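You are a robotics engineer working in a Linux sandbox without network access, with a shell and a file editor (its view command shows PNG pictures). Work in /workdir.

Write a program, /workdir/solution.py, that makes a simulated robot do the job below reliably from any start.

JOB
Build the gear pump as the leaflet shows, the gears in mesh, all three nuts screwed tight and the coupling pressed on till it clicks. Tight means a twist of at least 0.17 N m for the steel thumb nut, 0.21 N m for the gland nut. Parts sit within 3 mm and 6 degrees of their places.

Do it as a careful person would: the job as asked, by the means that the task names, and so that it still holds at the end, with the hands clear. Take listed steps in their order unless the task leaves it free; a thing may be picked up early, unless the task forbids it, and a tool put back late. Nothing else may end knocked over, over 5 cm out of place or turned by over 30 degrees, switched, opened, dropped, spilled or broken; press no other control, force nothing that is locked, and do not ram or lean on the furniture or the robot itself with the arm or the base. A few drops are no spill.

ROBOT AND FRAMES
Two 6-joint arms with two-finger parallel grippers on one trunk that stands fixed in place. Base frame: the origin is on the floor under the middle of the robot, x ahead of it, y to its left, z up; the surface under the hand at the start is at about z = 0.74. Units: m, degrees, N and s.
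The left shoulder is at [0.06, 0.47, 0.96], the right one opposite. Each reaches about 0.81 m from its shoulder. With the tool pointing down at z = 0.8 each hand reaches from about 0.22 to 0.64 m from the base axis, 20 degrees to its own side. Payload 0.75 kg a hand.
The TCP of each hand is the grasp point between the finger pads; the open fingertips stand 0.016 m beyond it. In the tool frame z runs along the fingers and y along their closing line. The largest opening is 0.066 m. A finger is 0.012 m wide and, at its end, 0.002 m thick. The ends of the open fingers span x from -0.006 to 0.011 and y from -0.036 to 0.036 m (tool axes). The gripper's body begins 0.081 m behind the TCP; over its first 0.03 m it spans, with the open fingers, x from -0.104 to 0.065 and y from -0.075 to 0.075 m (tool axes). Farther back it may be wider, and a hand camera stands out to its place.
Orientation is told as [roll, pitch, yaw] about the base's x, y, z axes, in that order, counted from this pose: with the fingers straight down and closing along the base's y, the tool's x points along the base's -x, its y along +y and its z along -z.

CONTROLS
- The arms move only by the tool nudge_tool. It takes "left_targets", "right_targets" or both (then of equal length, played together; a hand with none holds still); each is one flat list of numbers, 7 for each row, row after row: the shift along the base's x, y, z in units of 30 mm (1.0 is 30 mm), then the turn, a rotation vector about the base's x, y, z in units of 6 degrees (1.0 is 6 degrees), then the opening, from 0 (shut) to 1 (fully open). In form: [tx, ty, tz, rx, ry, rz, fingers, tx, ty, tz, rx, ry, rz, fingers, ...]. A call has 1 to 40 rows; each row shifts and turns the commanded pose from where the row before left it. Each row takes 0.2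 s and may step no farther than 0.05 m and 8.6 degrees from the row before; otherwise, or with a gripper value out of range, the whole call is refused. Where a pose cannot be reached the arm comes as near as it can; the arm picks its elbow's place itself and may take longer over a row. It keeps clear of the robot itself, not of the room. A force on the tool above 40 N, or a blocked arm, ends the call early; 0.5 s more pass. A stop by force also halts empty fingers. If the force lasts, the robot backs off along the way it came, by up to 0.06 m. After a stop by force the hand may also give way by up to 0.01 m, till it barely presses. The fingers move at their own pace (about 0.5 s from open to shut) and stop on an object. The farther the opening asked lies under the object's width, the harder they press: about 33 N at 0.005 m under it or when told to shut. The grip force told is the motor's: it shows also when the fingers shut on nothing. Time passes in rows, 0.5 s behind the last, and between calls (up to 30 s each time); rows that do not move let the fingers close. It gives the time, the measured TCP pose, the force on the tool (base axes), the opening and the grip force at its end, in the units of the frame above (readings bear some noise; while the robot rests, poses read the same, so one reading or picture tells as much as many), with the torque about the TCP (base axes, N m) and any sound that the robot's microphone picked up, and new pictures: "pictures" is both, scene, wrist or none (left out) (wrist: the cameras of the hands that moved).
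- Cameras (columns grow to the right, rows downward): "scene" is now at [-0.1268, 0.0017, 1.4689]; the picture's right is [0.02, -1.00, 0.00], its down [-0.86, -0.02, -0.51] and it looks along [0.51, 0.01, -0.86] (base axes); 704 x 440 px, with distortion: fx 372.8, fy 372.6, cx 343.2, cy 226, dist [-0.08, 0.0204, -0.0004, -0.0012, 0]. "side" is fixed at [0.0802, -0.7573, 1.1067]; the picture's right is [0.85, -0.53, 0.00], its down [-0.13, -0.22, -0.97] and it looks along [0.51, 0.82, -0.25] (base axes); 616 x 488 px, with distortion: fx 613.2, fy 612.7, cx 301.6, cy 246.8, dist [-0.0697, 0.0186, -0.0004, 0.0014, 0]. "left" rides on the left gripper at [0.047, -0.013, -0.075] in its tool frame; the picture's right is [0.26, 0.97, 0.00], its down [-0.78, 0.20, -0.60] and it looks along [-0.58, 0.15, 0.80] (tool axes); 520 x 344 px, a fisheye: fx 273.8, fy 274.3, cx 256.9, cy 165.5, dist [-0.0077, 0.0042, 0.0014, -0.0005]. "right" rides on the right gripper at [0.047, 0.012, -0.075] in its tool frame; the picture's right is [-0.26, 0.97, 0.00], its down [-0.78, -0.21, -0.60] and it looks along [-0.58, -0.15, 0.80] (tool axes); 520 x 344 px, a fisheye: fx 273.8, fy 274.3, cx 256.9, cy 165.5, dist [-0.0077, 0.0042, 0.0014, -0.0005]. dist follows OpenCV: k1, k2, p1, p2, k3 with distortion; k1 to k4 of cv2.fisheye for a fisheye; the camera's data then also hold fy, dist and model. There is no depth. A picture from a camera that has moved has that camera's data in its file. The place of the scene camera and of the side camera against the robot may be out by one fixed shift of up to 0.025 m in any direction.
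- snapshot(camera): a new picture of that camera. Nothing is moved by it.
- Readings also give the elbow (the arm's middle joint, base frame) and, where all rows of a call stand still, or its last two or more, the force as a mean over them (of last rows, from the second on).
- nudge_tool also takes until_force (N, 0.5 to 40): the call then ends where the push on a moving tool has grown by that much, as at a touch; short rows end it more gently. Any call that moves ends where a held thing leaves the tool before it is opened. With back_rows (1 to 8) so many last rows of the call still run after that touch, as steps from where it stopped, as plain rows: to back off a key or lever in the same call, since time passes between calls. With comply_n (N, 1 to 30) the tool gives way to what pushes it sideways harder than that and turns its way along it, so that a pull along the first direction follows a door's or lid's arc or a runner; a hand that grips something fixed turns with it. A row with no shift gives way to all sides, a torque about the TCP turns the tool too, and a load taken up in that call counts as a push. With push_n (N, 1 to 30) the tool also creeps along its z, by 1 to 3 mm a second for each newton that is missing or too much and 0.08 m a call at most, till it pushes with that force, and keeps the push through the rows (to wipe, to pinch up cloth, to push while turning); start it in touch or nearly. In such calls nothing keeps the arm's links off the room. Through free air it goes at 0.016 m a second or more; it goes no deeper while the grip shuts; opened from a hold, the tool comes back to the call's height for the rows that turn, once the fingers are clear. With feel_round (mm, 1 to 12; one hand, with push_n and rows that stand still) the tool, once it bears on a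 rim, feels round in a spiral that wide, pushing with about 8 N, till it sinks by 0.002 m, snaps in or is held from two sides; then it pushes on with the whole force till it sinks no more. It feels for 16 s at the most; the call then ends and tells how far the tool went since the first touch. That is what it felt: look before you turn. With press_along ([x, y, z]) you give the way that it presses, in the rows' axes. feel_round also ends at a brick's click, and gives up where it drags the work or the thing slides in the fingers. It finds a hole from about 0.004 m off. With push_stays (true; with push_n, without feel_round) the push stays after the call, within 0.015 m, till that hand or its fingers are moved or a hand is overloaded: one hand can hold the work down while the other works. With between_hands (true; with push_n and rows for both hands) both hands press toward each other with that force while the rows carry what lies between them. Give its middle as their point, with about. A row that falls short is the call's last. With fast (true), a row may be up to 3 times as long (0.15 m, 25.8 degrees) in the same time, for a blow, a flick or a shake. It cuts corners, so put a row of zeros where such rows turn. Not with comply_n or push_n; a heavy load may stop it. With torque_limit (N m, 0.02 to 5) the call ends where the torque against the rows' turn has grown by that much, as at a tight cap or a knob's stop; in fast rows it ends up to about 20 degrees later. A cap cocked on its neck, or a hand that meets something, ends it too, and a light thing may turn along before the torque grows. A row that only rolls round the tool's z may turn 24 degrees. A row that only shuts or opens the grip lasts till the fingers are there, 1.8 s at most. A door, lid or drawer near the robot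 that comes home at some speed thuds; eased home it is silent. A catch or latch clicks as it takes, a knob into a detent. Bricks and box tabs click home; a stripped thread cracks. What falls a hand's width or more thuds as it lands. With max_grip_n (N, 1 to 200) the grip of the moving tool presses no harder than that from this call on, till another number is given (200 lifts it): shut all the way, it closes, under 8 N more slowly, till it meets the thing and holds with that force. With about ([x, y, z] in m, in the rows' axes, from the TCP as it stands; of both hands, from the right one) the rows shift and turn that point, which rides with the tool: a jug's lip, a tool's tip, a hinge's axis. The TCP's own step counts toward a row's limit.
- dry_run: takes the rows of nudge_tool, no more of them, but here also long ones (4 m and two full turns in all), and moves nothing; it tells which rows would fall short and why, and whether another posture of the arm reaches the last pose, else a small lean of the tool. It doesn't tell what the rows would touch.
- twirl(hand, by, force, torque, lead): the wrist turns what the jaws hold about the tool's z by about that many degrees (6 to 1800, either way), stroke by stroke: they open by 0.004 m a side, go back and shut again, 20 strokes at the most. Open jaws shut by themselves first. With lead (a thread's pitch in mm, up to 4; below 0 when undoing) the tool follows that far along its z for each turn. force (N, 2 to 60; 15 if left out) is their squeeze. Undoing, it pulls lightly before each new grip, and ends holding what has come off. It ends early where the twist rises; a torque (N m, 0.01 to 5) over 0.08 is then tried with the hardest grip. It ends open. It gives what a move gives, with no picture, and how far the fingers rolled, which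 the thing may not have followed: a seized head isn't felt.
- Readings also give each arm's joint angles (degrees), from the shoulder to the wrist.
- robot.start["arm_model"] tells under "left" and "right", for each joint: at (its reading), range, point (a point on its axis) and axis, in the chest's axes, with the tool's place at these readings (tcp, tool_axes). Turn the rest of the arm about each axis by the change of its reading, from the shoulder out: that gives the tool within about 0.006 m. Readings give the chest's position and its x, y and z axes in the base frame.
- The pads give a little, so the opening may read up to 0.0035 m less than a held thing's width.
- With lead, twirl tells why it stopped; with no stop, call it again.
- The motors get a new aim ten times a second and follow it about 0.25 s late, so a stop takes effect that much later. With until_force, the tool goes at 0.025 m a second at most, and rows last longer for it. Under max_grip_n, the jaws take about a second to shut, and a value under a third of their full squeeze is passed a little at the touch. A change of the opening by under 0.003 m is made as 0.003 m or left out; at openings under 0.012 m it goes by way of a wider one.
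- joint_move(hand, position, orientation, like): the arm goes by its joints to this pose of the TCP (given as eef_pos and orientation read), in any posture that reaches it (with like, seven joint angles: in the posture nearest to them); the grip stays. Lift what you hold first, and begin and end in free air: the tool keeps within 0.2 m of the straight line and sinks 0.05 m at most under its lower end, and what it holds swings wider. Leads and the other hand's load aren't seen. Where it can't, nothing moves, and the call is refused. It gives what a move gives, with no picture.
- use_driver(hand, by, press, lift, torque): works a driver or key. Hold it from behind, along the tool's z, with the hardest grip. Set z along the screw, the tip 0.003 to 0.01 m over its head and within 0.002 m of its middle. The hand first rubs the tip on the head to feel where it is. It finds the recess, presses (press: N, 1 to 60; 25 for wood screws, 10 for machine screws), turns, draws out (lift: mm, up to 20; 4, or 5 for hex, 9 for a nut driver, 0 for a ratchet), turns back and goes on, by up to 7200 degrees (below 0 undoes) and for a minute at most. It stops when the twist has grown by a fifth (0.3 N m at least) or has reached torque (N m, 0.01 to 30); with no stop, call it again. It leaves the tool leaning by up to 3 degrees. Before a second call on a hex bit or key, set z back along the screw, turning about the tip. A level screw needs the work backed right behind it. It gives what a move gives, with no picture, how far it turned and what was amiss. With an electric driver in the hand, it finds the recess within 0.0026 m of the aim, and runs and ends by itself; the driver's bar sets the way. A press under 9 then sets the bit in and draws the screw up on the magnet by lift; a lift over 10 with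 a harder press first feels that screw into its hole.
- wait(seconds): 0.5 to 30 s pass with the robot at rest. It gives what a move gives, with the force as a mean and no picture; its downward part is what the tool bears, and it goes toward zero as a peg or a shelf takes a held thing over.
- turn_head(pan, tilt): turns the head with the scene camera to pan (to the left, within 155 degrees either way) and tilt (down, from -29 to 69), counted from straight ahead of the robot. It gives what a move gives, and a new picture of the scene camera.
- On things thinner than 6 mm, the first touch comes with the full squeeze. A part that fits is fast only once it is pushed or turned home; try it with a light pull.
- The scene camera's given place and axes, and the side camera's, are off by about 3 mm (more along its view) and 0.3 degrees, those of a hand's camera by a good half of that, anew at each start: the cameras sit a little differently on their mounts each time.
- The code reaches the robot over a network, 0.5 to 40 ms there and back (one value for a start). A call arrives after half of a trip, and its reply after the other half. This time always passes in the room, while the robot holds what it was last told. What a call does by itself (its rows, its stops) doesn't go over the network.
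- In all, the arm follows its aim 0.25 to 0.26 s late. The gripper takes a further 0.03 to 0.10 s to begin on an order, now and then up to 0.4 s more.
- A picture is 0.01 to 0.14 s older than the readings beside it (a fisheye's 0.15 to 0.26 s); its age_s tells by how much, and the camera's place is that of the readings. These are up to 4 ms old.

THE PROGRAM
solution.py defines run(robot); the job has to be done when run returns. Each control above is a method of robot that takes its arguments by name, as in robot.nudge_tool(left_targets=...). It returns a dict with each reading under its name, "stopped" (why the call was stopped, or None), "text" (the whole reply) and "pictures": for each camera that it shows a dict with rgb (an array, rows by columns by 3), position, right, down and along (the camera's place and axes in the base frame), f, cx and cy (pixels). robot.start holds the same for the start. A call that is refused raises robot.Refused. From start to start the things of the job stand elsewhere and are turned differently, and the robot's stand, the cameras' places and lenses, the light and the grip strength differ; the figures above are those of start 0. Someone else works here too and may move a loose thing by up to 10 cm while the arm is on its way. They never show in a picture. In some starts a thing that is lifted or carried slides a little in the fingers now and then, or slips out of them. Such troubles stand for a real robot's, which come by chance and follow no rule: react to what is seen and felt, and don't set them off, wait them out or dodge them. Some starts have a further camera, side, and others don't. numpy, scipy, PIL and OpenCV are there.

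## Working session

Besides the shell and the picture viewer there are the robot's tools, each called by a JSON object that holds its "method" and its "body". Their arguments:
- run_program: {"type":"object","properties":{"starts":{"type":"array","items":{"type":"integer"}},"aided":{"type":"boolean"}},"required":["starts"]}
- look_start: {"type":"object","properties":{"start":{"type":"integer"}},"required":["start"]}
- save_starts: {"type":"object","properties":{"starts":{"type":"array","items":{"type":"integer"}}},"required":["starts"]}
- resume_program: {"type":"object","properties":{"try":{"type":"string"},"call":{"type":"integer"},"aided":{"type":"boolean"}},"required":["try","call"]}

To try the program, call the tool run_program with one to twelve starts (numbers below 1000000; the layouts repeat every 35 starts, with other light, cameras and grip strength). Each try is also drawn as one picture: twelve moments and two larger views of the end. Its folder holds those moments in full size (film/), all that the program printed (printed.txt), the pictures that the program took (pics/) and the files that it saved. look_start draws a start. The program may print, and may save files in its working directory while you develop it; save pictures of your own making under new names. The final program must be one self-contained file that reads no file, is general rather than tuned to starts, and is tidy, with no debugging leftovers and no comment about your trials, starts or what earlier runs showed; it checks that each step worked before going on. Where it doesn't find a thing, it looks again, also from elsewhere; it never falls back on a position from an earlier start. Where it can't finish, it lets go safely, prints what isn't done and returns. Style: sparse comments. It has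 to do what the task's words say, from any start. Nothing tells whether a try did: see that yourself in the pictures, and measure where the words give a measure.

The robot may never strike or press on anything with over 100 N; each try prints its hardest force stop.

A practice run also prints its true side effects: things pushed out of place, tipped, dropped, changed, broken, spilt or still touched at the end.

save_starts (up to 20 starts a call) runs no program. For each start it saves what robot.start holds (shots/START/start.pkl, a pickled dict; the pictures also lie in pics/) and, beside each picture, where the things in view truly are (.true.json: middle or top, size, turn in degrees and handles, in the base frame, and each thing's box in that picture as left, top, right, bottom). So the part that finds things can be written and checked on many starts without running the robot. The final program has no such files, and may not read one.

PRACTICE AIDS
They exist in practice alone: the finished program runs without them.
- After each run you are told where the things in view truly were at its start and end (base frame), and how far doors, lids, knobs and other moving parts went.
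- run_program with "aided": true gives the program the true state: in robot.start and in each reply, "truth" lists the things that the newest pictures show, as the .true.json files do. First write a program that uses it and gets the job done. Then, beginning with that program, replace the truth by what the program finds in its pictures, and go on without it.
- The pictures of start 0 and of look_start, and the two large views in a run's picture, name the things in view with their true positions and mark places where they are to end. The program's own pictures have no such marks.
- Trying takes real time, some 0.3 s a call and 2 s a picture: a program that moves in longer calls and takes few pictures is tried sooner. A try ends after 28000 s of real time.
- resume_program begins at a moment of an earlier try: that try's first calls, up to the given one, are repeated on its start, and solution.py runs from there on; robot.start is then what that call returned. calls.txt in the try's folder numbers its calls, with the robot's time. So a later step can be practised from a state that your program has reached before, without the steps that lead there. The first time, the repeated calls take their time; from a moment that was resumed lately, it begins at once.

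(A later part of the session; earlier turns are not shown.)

View /tmp/m.png

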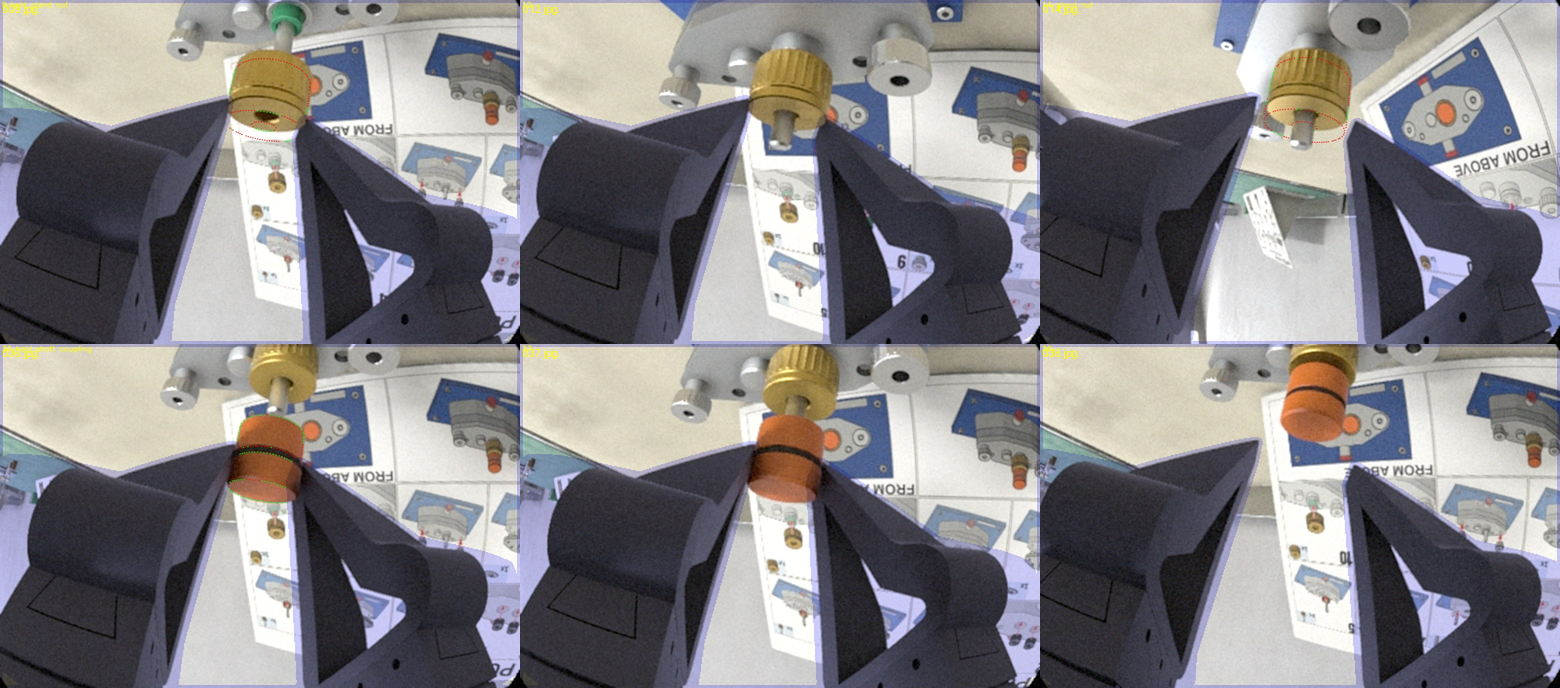

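```bash
cd /workdir && ls && wc -l src/*.py lib*.py exp1[29].py exp2*.py tools/*.py && cat mk.sh && cat src/a_geom.py src/b_vision.py
```

```text
__pycache__
blob.py
exp1.py
exp10.py
exp11.py
exp12.py
exp13.py
exp14.py
exp15.py
exp16.py
exp17.py
exp18.py
exp19.py
exp2.py
exp20.py
exp21.py
exp22.py
exp23.py
exp24.py
exp25.py
exp26.py
exp27.py
exp28.py
exp3.py
exp4.py
exp5.py
exp6.py
exp7.py
exp8.py
exp9.py
lib1.py
lib2.py
lib3.py
mk.sh
pics
runs
shots
solution.py
src
src_old
start0
tools
    84 src/a_geom.py
   251 src/b_vision.py
   104 src/c_models.py
    68 src/c_survey.py
   110 src/d_chain.py
   162 src/e_arm.py
    60 src/f_plan.py
   128 src/g_work.py
    23 lib1.py
    96 lib2.py
    78 lib3.py
    14 exp12.py
    28 exp19.py
    20 exp2.py
    32 exp20.py
    24 exp21.py
    37 exp22.py
    33 exp23.py
    25 exp24.py
    25 exp25.py
    28 exp26.py
    18 exp27.py
    42 exp28.py
    38 tools/ba.py
     2 tools/blob.py
    29 tools/cal.py
    38 tools/cam.py
    55 tools/dev.py
   103 tools/devhead.py
     4 tools/dl.py
    26 tools/err0.py
    34 tools/err1.py
    24 tools/explib.py
    72 tools/fing.py
    12 tools/fr0.py
    14 tools/fr1.py
    41 tools/fr2.py
    14 tools/fr3.py
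    16 tools/fr4.py
    49 tools/fr5.py
    18 tools/fr6.py
    18 tools/fused.py
    39 tools/jig0.py
    16 tools/jig1.py
    19 tools/jig2.py
    31 tools/kin.py
    42 tools/mock.py
    16 tools/mont.py
    20 tools/mount.py
    15 tools/parts0.py
    74 tools/parts1.py
    28 tools/pl0.py
    14 tools/pl1.py
    13 tools/pl2.py
    17 tools/plot.py
    15 tools/stiff.py
    14 tools/tq.py
  2470 total
#!/bin/sh
cat src/[a-y]_*.py tools/devhead.py "$@" > solution.py && python3 -m py_compile solution.py
"""Builds the gear pump with two soft arms, steering each hand by its own camera."""
import cv2
import numpy as np
from scipy import ndimage
from scipy.spatial import ConvexHull
from scipy.spatial.transform import Rotation

MM = 1e-3
DEG = np.pi / 180
DOWN = np.diag([-1.0, 1.0, -1.0])
UP = np.array([0.0, 0.0, 1.0])


# ---------------------------------------------------------------- geometry

def rot(vector):
    return cv2.Rodrigues(np.asarray(vector, float))[0]


def rotvec(matrix):
    return Rotation.from_matrix(matrix).as_rotvec()


def frame(p=(0, 0, 0), R=np.eye(3)):
    T = np.eye(4)
    T[:3, :3], T[:3, 3] = R, p
    return T


def inv(T):
    return frame(-T[:3, :3].T @ T[:3, 3], T[:3, :3].T)


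def apply(T, points):
    return np.asarray(points) @ T[:3, :3].T + T[:3, 3]


def step(v):
    return frame(v[:3], rot(v[3:]))


def unstep(T):
    return np.r_[T[:3, 3], rotvec(T[:3, :3])]


def adjoint(T):
    """Carries a small step in frame T over to T's parent frame."""
    R = T[:3, :3]
    return np.block([[R, np.cross(T[:3, 3], R.T).T], [np.zeros((3, 3)), R]])


def upright(p, yaw=0.0):
    return frame(p, rot(UP * yaw))


def shifted(T, d):
    return frame(T[:3, 3] + d, T[:3, :3])


def yaw_of(T):
    return np.arctan2(T[1, 0] - T[0, 1], T[0, 0] + T[1, 1])


def tilt_of(T):
    return np.arccos(np.clip(T[2, 2], -1, 1))


def wrap(angle, period=2 * np.pi):
    return (angle + period / 2) % period - period / 2


def unit(v):
    return v / (np.linalg.norm(v, axis=-1, keepdims=True) + 1e-12)


def spread(*sigma):
    """Covariance of a pose from its sigmas: three in mm, three in degrees."""
    return np.diag((np.array(sigma, float) * np.repeat([MM, DEG], 3)) ** 2)


def leaning(p, heading, lean):
    """Tool pose with level jaws, its fingers leaning from straight down toward heading."""
    return frame(p, rot(UP * heading) @ rot([0, -lean, 0]) @ DOWN)


# ---------------------------------------------------------------- pictures

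class View:
    """One picture with its lens model."""

    def __init__(self, picture):
        self.rgb = np.asarray(picture["rgb"], np.float32)
        self.focal = np.array([picture["f"], picture.get("fy", picture["f"])])
        self.centre = np.array([picture["cx"], picture["cy"]])
        self.dist = np.r_[np.asarray(picture.get("dist", []), float), np.zeros(5)]
        self.fisheye = picture.get("model") == "fisheye"
        u, _, v = np.linalg.svd(np.array([picture[k] for k in ("right", "down", "along")], float).T)
        self.pose = frame(picture["position"], u @ v)
        self.free = np.zeros(self.rgb.shape[:2], np.uint8)
        self.free[3:-3, 3:-3] = 1
        soft = np.sqrt(cv2.GaussianBlur(self.rgb, (0, 0), 0.7) + 8)
        soft *= 10 / np.percentile(soft, 75, axis=(0, 1))
        self.dx = cv2.Scharr(soft.astype(np.float32), -1, 1, 0) / 32
        self.dy = cv2.Scharr(soft.astype(np.float32), -1, 0, 1) / 32
        self.noise = float(np.median(np.abs(self.dx))) * 1.5 + 0.005

    def project(self, X):
        d = self.dist
        if self.fisheye:
            r = np.hypot(X[..., 0], X[..., 1]) + 1e-12
            a = np.arctan2(r, X[..., 2])
            xy = X[..., :2] * (a * np.polyval([*d[3::-1], 1], a * a) / r)[..., None]
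        else:
            xy = X[..., :2] / np.maximum(X[..., 2:], 1e-3)
            xy = xy + self._radial(xy)
        return xy * self.focal + self.centre

    def _radial(self, xy):
        d, x, y = self.dist, xy[..., 0], xy[..., 1]
        r2 = np.minimum(x * x + y * y, 3.0)
        k = r2 * (d[0] + r2 * (d[1] + r2 * d[4]))
        return np.stack([x * k + 2 * d[2] * x * y + d[3] * (r2 + 2 * x * x),
                         y * k + 2 * d[3] * x * y + d[2] * (r2 + 2 * y * y)], -1)

    def rays(self, uv):
        bent = (np.asarray(uv, float) - self.centre) / self.focal
        if self.fisheye:
            r = np.linalg.norm(bent, axis=-1, keepdims=True) + 1e-12
            a = r
            for _ in range(5):
                a = r / np.polyval([*self.dist[3::-1], 1], a * a)
            return np.concatenate([bent / r * np.sin(a), np.cos(a)], -1)
        xy = bent
        for _ in range(10):
            xy = bent - self._radial(xy)
        return unit(np.concatenate([xy, np.ones_like(xy[..., :1])], -1))

    def pixels(self, points):
        return self.project(apply(inv(self.pose), points))

    def on_level(self, uv, z):
        ray = self.rays(uv) @ self.pose[:3, :3].T
        return self.pose[:3, 3] + ray * (z - self.pose[2, 3]) / np.minimum(ray[..., 2:], -1e-3)

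    def sample(self, image, uv, mode=cv2.INTER_LINEAR):
        uv = np.asarray(uv, np.float32)
        flat = uv.reshape(-1, uv.shape[-2], 2) if uv.ndim > 2 else uv[None]
        out = cv2.remap(image, flat[..., 0], flat[..., 1], mode)
        return out.reshape(uv.shape[:-1] + image.shape[2:])

    def is_free(self, uv):
        return self.sample(self.free, uv, cv2.INTER_NEAREST) > 0

    def cover(self, X, margin=3):
        """Marks the picture of the convex hull of X (camera axes) as hidden."""
        i, j = np.triu_indices(len(X), 1)
        t = np.linspace(0, 1, 7)[:, None, None]
        X = (X[i] * t + X[j] * (1 - t)).reshape(-1, 3)
        hull = cv2.convexHull(np.round(self.project(X[X[:, 2] > 0])).astype(np.int32))
        cv2.fillConvexPoly(self.free, hull, 0)
        cv2.polylines(self.free, [hull], True, 0, 2 * margin)

    def contrast(self, uv, normal, sign):
        """Edge strength across normal; sign says whether the far side is brighter (0: either)."""
        g = (self.sample(self.dx, uv, cv2.INTER_CUBIC) * normal[..., :1]
             + self.sample(self.dy, uv, cv2.INTER_CUBIC) * normal[..., 1:])
        return np.where(g.sum(-1) * sign < 0, 0, np.linalg.norm(g, axis=-1)) * self.is_free(uv)


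# ---------------------------------------------------------------- shapes and their fit

def circle(x, y, r, n=40):
    a = np.arange(n) * 2 * np.pi / n
    return np.stack([x + r * np.cos(a), y + r * np.sin(a)], 1)


class Shape:
    """Edges and convex blocks of a thing, given in mm; outlines run anticlockwise."""

    def __init__(self):
        self.edges = np.zeros((0, 8))
        self.blocks = []
        self.cloud = np.zeros((0, 3))

    def line(self, points, sign=0, weight=1.0, closed=True, gap=1.0):
        points = np.asarray(points, float)
        if closed:
            points = np.vstack([points, points[:1]])
        along = np.r_[0, np.cumsum(np.linalg.norm(np.diff(points, axis=0), axis=1))]
        n = max(3, int(along[-1] / gap))
        s = (np.arange(n) + 0.5) * along[-1] / n
        k = np.searchsorted(along, s) - 1
        tangent = unit(points[k + 1] - points[k])
        at = points[k] + tangent * (s - along[k])[:, None]
        self.edges = np.vstack([self.edges, np.c_[at * MM, tangent, np.full(n, sign), np.full(n, weight)]])
        return self

    def rim(self, outline, z, sign=0, weight=1.0):
        return self.line(np.c_[outline, np.full(len(outline), z)], sign, weight)

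    def block(self, outline, z0, z1, top=1.0, foot=1.0, side=1.0):
        for z, weight in ((z1, top), (z0, foot)):
            if weight:
                self.rim(outline, z, weight=weight)
        outline = outline * MM
        run = np.roll(outline, -1, 0) - outline
        normal = unit(np.c_[run[:, 1], -run[:, 0]])
        planes = np.vstack([np.c_[normal, np.zeros(len(run)), (normal * outline).sum(1)],
                            [0, 0, 1, z1 * MM], [0, 0, -1, -z0 * MM]])
        self.blocks.append((outline, planes, z0 * MM, z1 * MM, side))
        grid = np.mgrid[tuple(slice(a, b, 4 * MM) for a, b in zip(outline.min(0), outline.max(0)))].reshape(2, -1).T
        top = grid[(grid @ normal.T < planes[:-2, 3]).all(1)]
        wall = np.vstack([p + np.outer(np.arange(0, 1, min(1, 3 * MM / np.linalg.norm(d))), d) for p, d in zip(outline, run)])
        wall = wall[::max(1, int(2 * MM * len(wall) / np.linalg.norm(run, axis=1).sum()))]
        self.cloud = np.vstack([self.cloud, np.c_[top, np.full(len(top), z1 * MM)]]
                               + [np.c_[wall, np.full(len(wall), z * MM)] for z in np.arange(z1, z0, -4.0)])
        return self

    def outline_from(self, eye):
        """All edges, with the blocks' upright silhouettes as they are seen from eye."""
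        rows = [self.edges]
        for outline, planes, z0, z1, side in self.blocks:
            facing = planes[:-2, :3] @ eye > planes[:-2, 3]
            for k in np.nonzero(facing != np.roll(facing, 1))[0] if side else ():
                z = np.arange(z0 + MM, z1 - 0.9 * MM, MM)
                rows.append(np.array([[*outline[k], h, 0, 0, 1, 0, side] for h in z]).reshape(-1, 8))
        return np.vstack(rows)

    def hides(self, eye, points):
        hidden = np.zeros(len(points), bool)
        for _, planes, *_ in self.blocks:
            start = planes[:, :3] @ eye - planes[:, 3] + 0.15 * MM
            rate = (points - eye) @ planes[:, :3].T
            t = -start / np.where(np.abs(rate) < 1e-12, 1e-12, rate)
            enter = np.where(rate < 0, t, 0).max(1)
            hidden |= enter < np.minimum(np.where(rate >= 0, t, 1).min(1), 1)
        return hidden


class Outline:
    """The visible edge points of some placed shapes, in the frame that is being fitted."""

    def __init__(self, view, T, things, screens=(), spacing=2.5):
        eye = inv(T)[:3, 3]
        rows = []
        for shape, place in things:
            e = shape.outline_from(apply(inv(place), eye))
            rows.append(np.c_[apply(place, e[:, :3]), e[:, 3:6] @ place[:3, :3].T, e[:, 6:]])
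        e = np.vstack(rows)
        X = apply(T, e[:, :3])
        uv = view.project(X)
        run = view.project(apply(T, e[:, :3] + e[:, 3:6] * MM)) - uv
        length = np.linalg.norm(run, axis=1)
        keep = view.is_free(uv) & (X[:, 2] > 0.01)
        keep &= np.diff(np.floor(np.cumsum(np.minimum(length / spacing, 1))), prepend=0) > 0
        for shape, place in [*things, *screens]:
            k = np.nonzero(keep)[0]
            keep[k] = ~shape.hides(apply(inv(place), eye), apply(inv(place), e[k, :3]))
        self.points, self.sign, self.weight = e[keep, :3], e[keep, 6], e[keep, 7]
        self.uv, self.tangent = uv[keep], unit(run[keep])
        self.normal = np.c_[-self.tangent[:, 1], self.tangent[:, 0]]

    def __len__(self):
        return len(self.points)

    def slopes(self, view, T):
        """Picture motion of each point for a small step of the frame."""
        moved = [view.project(apply(T @ step(d), self.points)) for d in np.eye(6) * 1e-5]
        return (np.stack(moved, -1) - self.uv[..., None]) / 1e-5

    def match(self, view, reach):
        """Offset along the normal to the likeliest edge within reach pixels, and its quality."""
        s = np.arange(-reach - 1, reach + 1.01, 0.5)
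        uv = self.uv[:, None] + s[:, None] * self.normal[:, None]
        g = np.mean([view.contrast(uv + t * self.tangent[:, None], self.normal[:, None], self.sign[:, None])
                     for t in (-1.0, 0.0, 1.0)], 0)
        a, b, c = g[:, :-2], g[:, 1:-1], g[:, 2:]
        quality = b * b / (b * b + (5 * view.noise) ** 2) * ((b > a) & (b >= c) & (np.minimum(a, c) > 0))
        k = (quality * b ** 0.3 * np.exp(-(s[1:-1] / reach) ** 2)).argmax(1)
        i = np.arange(len(k))
        a, b, c = a[i, k], b[i, k], c[i, k]
        return s[1:-1][k] + 0.25 * (a - c) / np.minimum(a - 2 * b + c, -1e-9), quality[i, k]

    def shifts(self, view, reach, count):
        """The picture shifts at which the outline lies best on edges."""
        s = np.arange(-reach, reach + 0.1, 1.0)
        grid = np.stack(np.meshgrid(s, s), -1).reshape(-1, 2)
        k = np.unique(np.linspace(0, len(self) - 1, 250).astype(int))
        g = view.contrast(self.uv[k, None] + grid, self.normal[k, None], self.sign[k, None])
        score = (self.weight[k] @ (g / (g + 8 * view.noise))).reshape(len(s), len(s))
        score = cv2.GaussianBlur(score, (0, 0), 0.8)
        peaks = np.nonzero((score == ndimage.maximum_filter(score, 5)).ravel())[0]
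        return grid[peaks[np.argsort(-score.ravel()[peaks])[:count]]]


class Fit:
    """A fitted pose; info is what the picture tells of it, support the share of edges found."""

    def __init__(self, pose, info=np.zeros((6, 6)), support=0.0, count=0.0, strain=0.0):
        self.pose, self.info, self.support, self.count, self.strain = pose, info, support, count, strain


def fit(view, guess, cov, things, screens=(), search=0, tries=3, reach=4.0):
    """Fits the pose (world axes) of placed shapes; cov is the doubt about guess in its own axes."""
    T0 = inv(view.pose) @ guess
    prior = np.linalg.inv(cov + np.eye(6) * 1e-12)

    def outline(T):
        back = inv(view.pose @ T)
        return Outline(view, T, things, [(shape, back @ place) for shape, place in screens])

    def settle(T):
        for r in (reach, reach, (reach + 2) / 2, 2.0, 1.5, 1.5):
            o = outline(T)
            if len(o) < 8:
                return Fit(guess)
            offset, quality = o.match(view, r)
            J = np.einsum("ni,nij->nj", o.normal, o.slopes(view, T))
            off, d = unstep(inv(T0) @ T), np.zeros(6)
            for width in (r, r / 2, r / 3, r / 3):
                w = o.weight * quality / (1 + ((offset - J @ d) / width) ** 2) ** 2
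                info = (J.T * w) @ J / 0.8 ** 2
                d = np.linalg.solve(info + prior, (J.T * w) @ offset / 0.8 ** 2 - prior @ off)
            T = T @ step(d)
        found = (o.weight * quality) @ (np.abs(offset - J @ d) < 0.8)
        return Fit(view.pose @ T, info, found / o.weight.sum(), found, (off + d) @ prior @ (off + d))

    starts = [T0]
    o = outline(T0)
    if search and len(o) >= 8:
        J = o.slopes(view, T0).reshape(-1, 6)
        gain = np.linalg.solve(J.T @ J * 10 / len(o) + prior, J.T * 10 / len(o))
        starts += [T0 @ step(gain @ np.tile(s, len(o))) for s in o.shifts(view, search, tries)]
    return max((settle(T) for T in starts), key=lambda f: f.count * f.support - 0.5 * f.strain)
```

```bash
cd /workdir && cat src/c_models.py src/c_survey.py src/d_chain.py
```

```text
# ---------------------------------------------------------------- the things, in mm

def rectangle(x0, x1, y0, y1):
    return np.array([[x0, y0], [x1, y0], [x1, y1], [x0, y1]], float)


def lozenge(extra=0.0):
    half, flat, end, radius = 28 + extra, 26.95, 54.0, 13 + extra
    d = np.array([half, flat - end])
    a = np.arctan2(d[1], d[0]) + np.arccos(radius / np.linalg.norm(d))
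    t = np.linspace(a, np.pi - a, 14)
    side = np.vstack([[half, flat], np.c_[radius * np.cos(t), end + radius * np.sin(t)], [-half, flat]])
    return np.vstack([side, -side])


BORE, DOWEL, STUD = (0.0, 12.5), (14.0, 36.0), (0.0, 54.0)
BODY_TOP, STUD_TOP, CASE_TOP, COVER_TOP = 42.0, 80.0, 58.0, 68.0
HERE = np.eye(4)


def jig_shape():
    s = Shape().block(rectangle(-51.64, 51.64, -91.59, 91.59), 1.2, 10.9, top=0.6)
    s.rim(rectangle(-48.71, -37.99, 16.28, 67.36), 10.9, -1, 0.5)
    s.block(lozenge(0.14), 10.9, BODY_TOP, foot=0, side=0.3).block(rectangle(-52, 52, -8, 8), 17, 33, 0, 0, 0)
    for b in (-1, 1):
        for a in (-1, 1):
            s.rim(circle(a * 40, b * 80, 5.11), 15.3, -1, 0.5)
        s.rim(circle(0, b * BORE[1], 7.86), BODY_TOP, 1, 1.5)
        s.rim(circle(DOWEL[0], b * DOWEL[1], 3.56), BODY_TOP, 1, 1.5)
        s.block(circle(0, b * STUD[1], 3, 24), BODY_TOP, STUD_TOP - 1.4, top=0.3, foot=0, side=0.3)
    return s


def plate_shape(height):
    s = Shape().block(lozenge(), 0, height, foot=0.5, side=0.3)
    for b in (-1, 1):
        s.rim(circle(0, b * STUD[1], 3.25), height, 1, 2).rim(circle(DOWEL[0], b * DOWEL[1], 4.0), height, 1, 2)
    return s


def case_shape():
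    s, a = plate_shape(16), np.linspace(-0.45, np.pi + 0.45, 30)
    for b in (-1, 1):
        s.line(np.c_[b * 15.35 * np.cos(a), b * (BORE[1] + 15.35 * np.sin(a)), np.full(30, 16)], 0, 0.7, False)
    return s


def cover_shape():
    s = plate_shape(9.8).block(circle(0, -BORE[1], 7.5), 9.8, 18.9, foot=0.2, side=0.2)
    return s.block(circle(0, BORE[1], 11.0), 9.8, 23.2, foot=0.2, side=0.2).rim(circle(0, BORE[1], 7.85), 23.2, 1, 0.7)


def gear_shape(length):
    s = Shape().block(circle(0, 0, 9.4, 10), 11, 26, 0, 0, 0)
    for k in range(10):
        tooth = np.array([[9.4, -1.8], [12, -1.7], [14.9, -0.3], [14.9, 0.3], [12, 1.7], [9.4, 1.8]])
        tooth = tooth @ rot(UP * k * np.pi / 5)[:2, :2].T
        s.block(tooth, 11, 26, 0, 0, 0.7)
        for z in (11, 26):
            s.line(np.c_[tooth, np.full(6, z)], 0, 0.7, False)
    s.block(circle(0, 0, 4, 24), 1, 11, 0, 0.5, 0.5)
    return s.block(circle(0, 0, 4, 24), 26, length - 1, 0, 0, 0.5).rim(circle(0, 0, 2.85), length, 0, 0.5)


JIG, CASE, COVER, DRIVE, IDLER = jig_shape(), case_shape(), cover_shape(), gear_shape(82), gear_shape(43.5)
RACK = Shape().block(rectangle(-20.2, 20.2, -105.5, 105.5), 0, 15.2, foot=0.3, side=0.3)
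BUSH = Shape().block(circle(0, 0, 7.74), 1.1, 13.6).rim(circle(0, 0, 3.95), 13.5, 1, 0.3)
SEAL = Shape().block(circle(0, 0, 7.26), 0.5, 14).rim(circle(0, 0, 4.1), 14, 1, 0.7)
PIN = Shape().block(circle(0, 0, 3.9, 24), 1, 36, 0, 0.5, 1).rim(circle(0, 0, 2.6), 37, 0, 0.5)
NUT = Shape().block(circle(0, 0, 11), 10, 19.6, 0, 0.4, 0.3).block(circle(0, 0, 7.5), 0, 10, 0, 0.4, 0.3)
NUT.rim(circle(0, 0, 10.45), 20).rim(circle(0, 0, 3.1), 19.7, 1, 1.5)
GLAND = Shape().block(circle(0, 0, 14.9), 0, 19.5, top=0).rim(circle(0, 0, 14.54), 20).rim(circle(0, 0, 4.5), 19.6, 1)
COUPLING = Shape().block(circle(0, 0, 12.2), 0, 24)
COUPLING.rim(circle(0, 0, 12.2), 14.47, -1, 0.5).rim(circle(0, 0, 12.2), 12.25, 1, 0.5)

FINGER_EDGES = [[(8.72, 2.28, 15.92), (16.08, 17.07, -20), 0.12, 0.9], [(-0.94, 0, 15.78), (8.57, 0.09, 15.83), 0.2, 0.8],
                [(-13.59, 3.4, -20), (-0.93, 0, 15.78), 0.0, 0.9]]
FINGER_HULLS = [np.array([[8.7, 0, 16], [8.7, 2.3, 16], [-0.9, 0, 16], [-0.9, 2.3, 16],
                          [22, 29, -48], [22, 5, -48], [-28, 7, -60], [-28, 30, -60]]),
                np.array([[x, y, z] for y in (5, 33)
                          for x, z in ((20, -43), (27, -45), (31, -52), (29, -60), (25, -72), (-24, -72), (-28, -55))])]


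def finger_shape(width):
    s = Shape()
    for side in (-1, 1):
        for a, b, t0, t1 in FINGER_EDGES:
            ends = np.array([np.add(a, t * np.subtract(b, a)) for t in (t0, t1)])
            s.line(((ends + [0, width / MM / 2, 0]) * [1, side, 1])[::side], -1, closed=False, gap=0.5)
    return s


def finger_hulls(width):
    return [(hull * MM + [0, width / 2, 0]) * [1, side, 1] for hull in FINGER_HULLS for side in (-1, 1)]


def box(xs, ys, zs):
    return np.array([[x, y, z] for x in xs for y in ys for z in zs]) * MM


HAND_HULLS = [box((-104, 65), (-75, 75), (-81, -150)), box((35, 60), (-25, 25), (-65, -90))]
TIP = np.array([8.7, 0.0, 16.0]) * MM


# ---------------------------------------------------------------- finding things by their colour

# Against the table: log brightness, log red over green, log blue over green; then their spreads.
TINTS = {"table": (-0.08, 0.0, 0.0, 0.25, 0.03, 0.035), "grey": (-0.2, -0.03, 0.115, 0.42, 0.04, 0.045),
         "black": (-1.55, 0.0, 0.03, 0.4, 0.13, 0.15), "green": (-0.9, -0.75, -0.3, 0.45, 0.3, 0.2),
         "orange": (-0.6, 0.7, -0.75, 0.45, 0.2, 0.3), "brass": (-0.75, 0.22, -0.62, 0.45, 0.1, 0.24),
         "blue": (-0.9, -0.55, 0.75, 0.45, 0.3, 0.3)}


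class Survey:
    """A picture laid flat on the table, each place rated by its colour."""

    CELL = 1.5 * MM
    AXES = np.arange(0.18, 0.86, CELL), np.arange(-0.56, 0.6, CELL)

    def __init__(self, view, table):
        self.view, self.table, self.level = view, table, table + 8 * MM
        self.grid = np.stack(np.meshgrid(*self.AXES, indexing="ij"), -1)
        local = apply(inv(view.pose), np.dstack([self.grid, np.full(self.grid.shape[:2], self.level)]))
        self.uv = np.where(local[..., 2:] > 0.01, view.project(local), -1)
        self.seen = view.is_free(self.uv)
        rgb = np.maximum(view.sample(cv2.GaussianBlur(view.rgb, (0, 0), 0.7), self.uv), 0)
        colour = np.log(rgb + 2) @ np.array([[1 / 3, 1, 0], [1 / 3, -1, -1], [1 / 3, 0, 1]], np.float32)
        near = self.seen & (np.abs(self.grid - [0.45, 0]) < [0.2, 0.42]).all(-1)
        usual = ground = np.median(colour[near], 0) if near.any() else np.zeros(3, np.float32)
        for limit in ([0.5, 0.06, 0.06], [0.25, 0.05, 0.05], [0.15, 0.04, 0.04]):
            bare = (self.seen & (np.abs(colour - ground) < limit).all(-1)).astype(np.float32)[..., None]
            total, weight = (cv2.blur(cv2.blur(a, (31, 31)), (31, 31)) for a in (colour * bare, bare))
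            ground = (total + 0.01 * usual) / (weight[..., None] + 0.01)
        odds = np.array([np.exp(-0.5 * (((colour - ground - t[:3]) / t[3:]) ** 2).sum(-1)) for t in TINTS.values()])
        self.share = dict(zip(TINTS, (odds / (odds.sum(0) + 1e-3) * self.seen).astype(np.float32)))

    def outline(self, shape, pose, corner, size, grow=0):
        """What a placed shape covers of a patch of the flat picture."""
        mask, eye = np.zeros(size, np.uint8), self.view.pose[:3, 3]
        for ring, _, z0, z1, _ in shape.blocks:
            X = apply(pose, np.vstack([np.c_[ring, np.full(len(ring), z)] for z in (z0, z1)]))
            xy = eye[:2] + (X - eye)[:, :2] * (eye[2] - self.level) / np.maximum(eye[2] - X[:, 2:], 0.01)
            cv2.fillConvexPoly(mask, cv2.convexHull(np.int32((xy - corner)[:, ::-1] / self.CELL * 8)), 1, shift=3)
        return ndimage.binary_dilation(mask, iterations=grow) if grow else mask > 0

    def explained(self, known):
        mask = np.zeros(self.seen.shape, bool)
        for shape, pose in known:
            mask |= self.outline(shape, pose, self.grid[0, 0], mask.shape)
        return ndimage.binary_dilation(mask, iterations=2)

    def search(self, shape, tints, rests, known=(), near=None, reach=np.inf):
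        """The likeliest places of a shape that lies in one of the poses rests, as (score, pose), best first."""
        taken = self.explained(known)
        like = sum(self.share[tint] for tint in tints) * ~taken
        ground = np.where(taken | ~self.seen, np.float32(0.8), self.share["table"])
        middle = np.array([0.45, 0.0]) if near is None else near[:2]
        half = int((np.linalg.norm(shape.cloud, axis=1).max() + 0.02) / self.CELL)
        scores = []
        for rest in rests:
            patch = shape, shifted(rest, [*middle, self.table]), middle - half * self.CELL, (2 * half + 1,) * 2
            inside, ring = self.outline(*patch), self.outline(*patch, 6) & ~self.outline(*patch, 3)
            scores.append(cv2.filter2D(like, -1, inside / inside.sum()) * cv2.filter2D(ground, -1, ring / ring.sum()))
        best = np.max(scores, 0) * (np.linalg.norm(self.grid - middle, axis=-1) < reach)
        found = []
        for _ in range(4):
            k = np.unravel_index(best.argmax(), best.shape)
            found.append((best[k], shifted(rests[np.argmax([s[k] for s in scores])], [*self.grid[k], self.table])))
            best *= ~self.outline(shape, found[-1][1], self.grid[0, 0], best.shape, 4)
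        return found


# ---------------------------------------------------------------- kinematics

class Chain:
    """An arm's six joints, with the errors between its read and its true pose as a Kalman state."""

    JOINTS = [0, 1, 3, 4, 5, 6]
    ERRORS = np.r_[np.array([1.0, 1.2, 1.2, 3, 3, 3.5]) * DEG, 0.4 * DEG, 0.4 * DEG,
                   [12 * MM] * 3, 0.4 * DEG, 0.4 * DEG, 1.0 * DEG, [0.7 * MM] * 3, [0.15 * DEG] * 3]

    def __init__(self, start, side):
        model = start["arm_model"][side]
        chest = frame(start["chest position"], np.array(start["chest axes"]).T)
        self.zero = np.array(model["at"])[self.JOINTS] * DEG
        self.limits = np.array(model["range"])[self.JOINTS] * DEG
        self.points = apply(chest, np.array(model["point"])[self.JOINTS])
        self.axes = unit(np.array(model["axis"])[self.JOINTS] @ chest[:3, :3].T)
        u, _, v = np.linalg.svd(np.array(model["tool_axes"]).T)
        self.tool = chest @ frame(model["tcp"], u @ v)
        self.shoulder = self.points[1]
        self.error = np.zeros(len(self.ERRORS))
        self.cov = np.diag(self.ERRORS ** 2)

    def links(self, q):
        """The tool's pose as the motors read it, and each joint's axis and place."""
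        R, p, axes, points = np.eye(3), np.zeros(3), np.zeros((6, 3)), np.zeros((6, 3))
        for j, angle in enumerate(q - self.zero):
            axes[j], points[j] = R @ self.axes[j], R @ self.points[j] + p
            R = R @ rot(self.axes[j] * angle)
            p = points[j] - R @ self.points[j]
        return frame(p, R) @ self.tool, axes, points

    def read(self, q):
        return self.links(q)[0]

    def forward(self, q):
        """The read pose and its Jacobian."""
        T, axes, points = self.links(q)
        return T, np.vstack([np.cross(axes, T[:3, 3] - points).T, axes.T])

    def load(self, q):
        """The arm's weight about each joint, as a lever in metres."""
        T, axes, points = self.links(q)
        masses = [(0.75, points[2], 2), (1.1, apply(T, [0, 0, -0.2]), 3), (1.0, apply(T, [0, 0, -0.12]), 5)]
        return sum(m * np.cross(axes, at - points)[:, 2] * (np.arange(6) < n) for m, at, n in masses)

    def lever(self, q, point):
        T, axes, points = self.links(q)
        return np.cross(axes, apply(T, point) - points)[:, 2]

    def true(self, q, error=None):
        e = self.error if error is None else error
        lever = self.forward(q)[1][2, 1:3] / 0.5
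        T = self.read(q + e[:6] + np.r_[0, e[6:8] * lever, 0, 0, 0])
        return frame(self.shoulder) @ step(e[8:14]) @ frame(-self.shoulder) @ T @ step(e[14:])

    def solve(self, goal, q, pose=None, damping=1e-7):
        """Joint angles near q that give the goal, or None."""
        q = np.array(q, float)
        for _ in range(40):
            T, J = self.forward(q)
            T = pose(q) if pose else T
            miss = np.r_[goal[:3, 3] - T[:3, 3], rotvec(goal[:3, :3] @ T[:3, :3].T)]
            if np.abs(miss).max() < (2e-5 if pose else 1e-7):
                return q
            d = np.linalg.solve(J.T @ J + damping * np.eye(6), J.T @ miss)
            q += d * min(1, 0.4 / np.abs(d).max())
        return q if np.abs(miss).max() < 1e-3 else None

    def angles(self, reply, side):
        """Joint angles that agree best with both rounded readings, of the joints and of the tool."""
        q = np.array(reply[side + "_joint angles"])[self.JOINTS] * DEG
        R = Rotation.from_euler("xyz", reply[side + "_orientation"], degrees=True).as_matrix() @ DOWN
        T, J = self.forward(q)
        weight = np.repeat([0.04 * DEG / (0.05 * MM), 1], 3)
        miss = np.r_[reply[side + "_eef_pos"] - T[:3, 3], rotvec(R @ T[:3, :3].T)] * weight
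        return q + np.linalg.lstsq(np.vstack([J * weight[:, None], np.eye(6)]), np.r_[miss, np.zeros(6)], rcond=None)[0]

    def stretch(self, pose):
        """Distance from the shoulder to the wrist."""
        return np.linalg.norm(apply(pose, [0, 0, -0.2]) - self.shoulder)

    def posture(self, goal):
        """The joint angles for a true pose, with the wrist bent the usual way, or None."""
        toward = apply(goal, [0, 0, -0.2]) - self.shoulder
        seed = np.r_[np.arctan2(toward[1], toward[0]) * self.axes[0, 2], 0.6, 1.3, 0.1, 0.6, 0.0]
        q = self.solve(goal, seed, self.true)
        if q is not None and wrap(q[4]) < 0:
            q = self.solve(goal, np.r_[q[:3], q[3] + np.pi, -q[4], q[5] + np.pi], self.true)
        return None if q is None else wrap(q)

    def doubt(self, q, place):
        """How a place seen from the hand moves with each error, and its covariance."""
        back, seen = inv(place), inv(self.true(q)) @ place
        H = np.transpose([unstep(back @ self.true(q, self.error + d) @ seen) for d in np.eye(len(self.error)) * 1e-5]) / 1e-5
        return H, H @ self.cov @ H.T

    def learn(self, q, place, found):
        """Corrects the errors by a fit of something whose place is known."""
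        self.cov[14:, 14:] += spread(0.1, 0.1, 0.1, 0.03, 0.03, 0.03)
        seen, before = inv(self.true(q)) @ found.pose, self.error
        for _ in range(2):
            H, cov = self.doubt(q, place)
            miss = unstep(inv(place) @ self.true(q) @ seen) - H @ (self.error - before)
            cov += spread(0.15, 0.15, 0.15, 0.1, 0.1, 0.05)
            gain = self.cov @ H.T @ np.linalg.solve(np.eye(6) + found.info @ cov, found.info)
            self.error = before - gain @ miss
        self.cov = self.cov - gain @ H @ self.cov
        self.cov = (self.cov + self.cov.T) / 2
```

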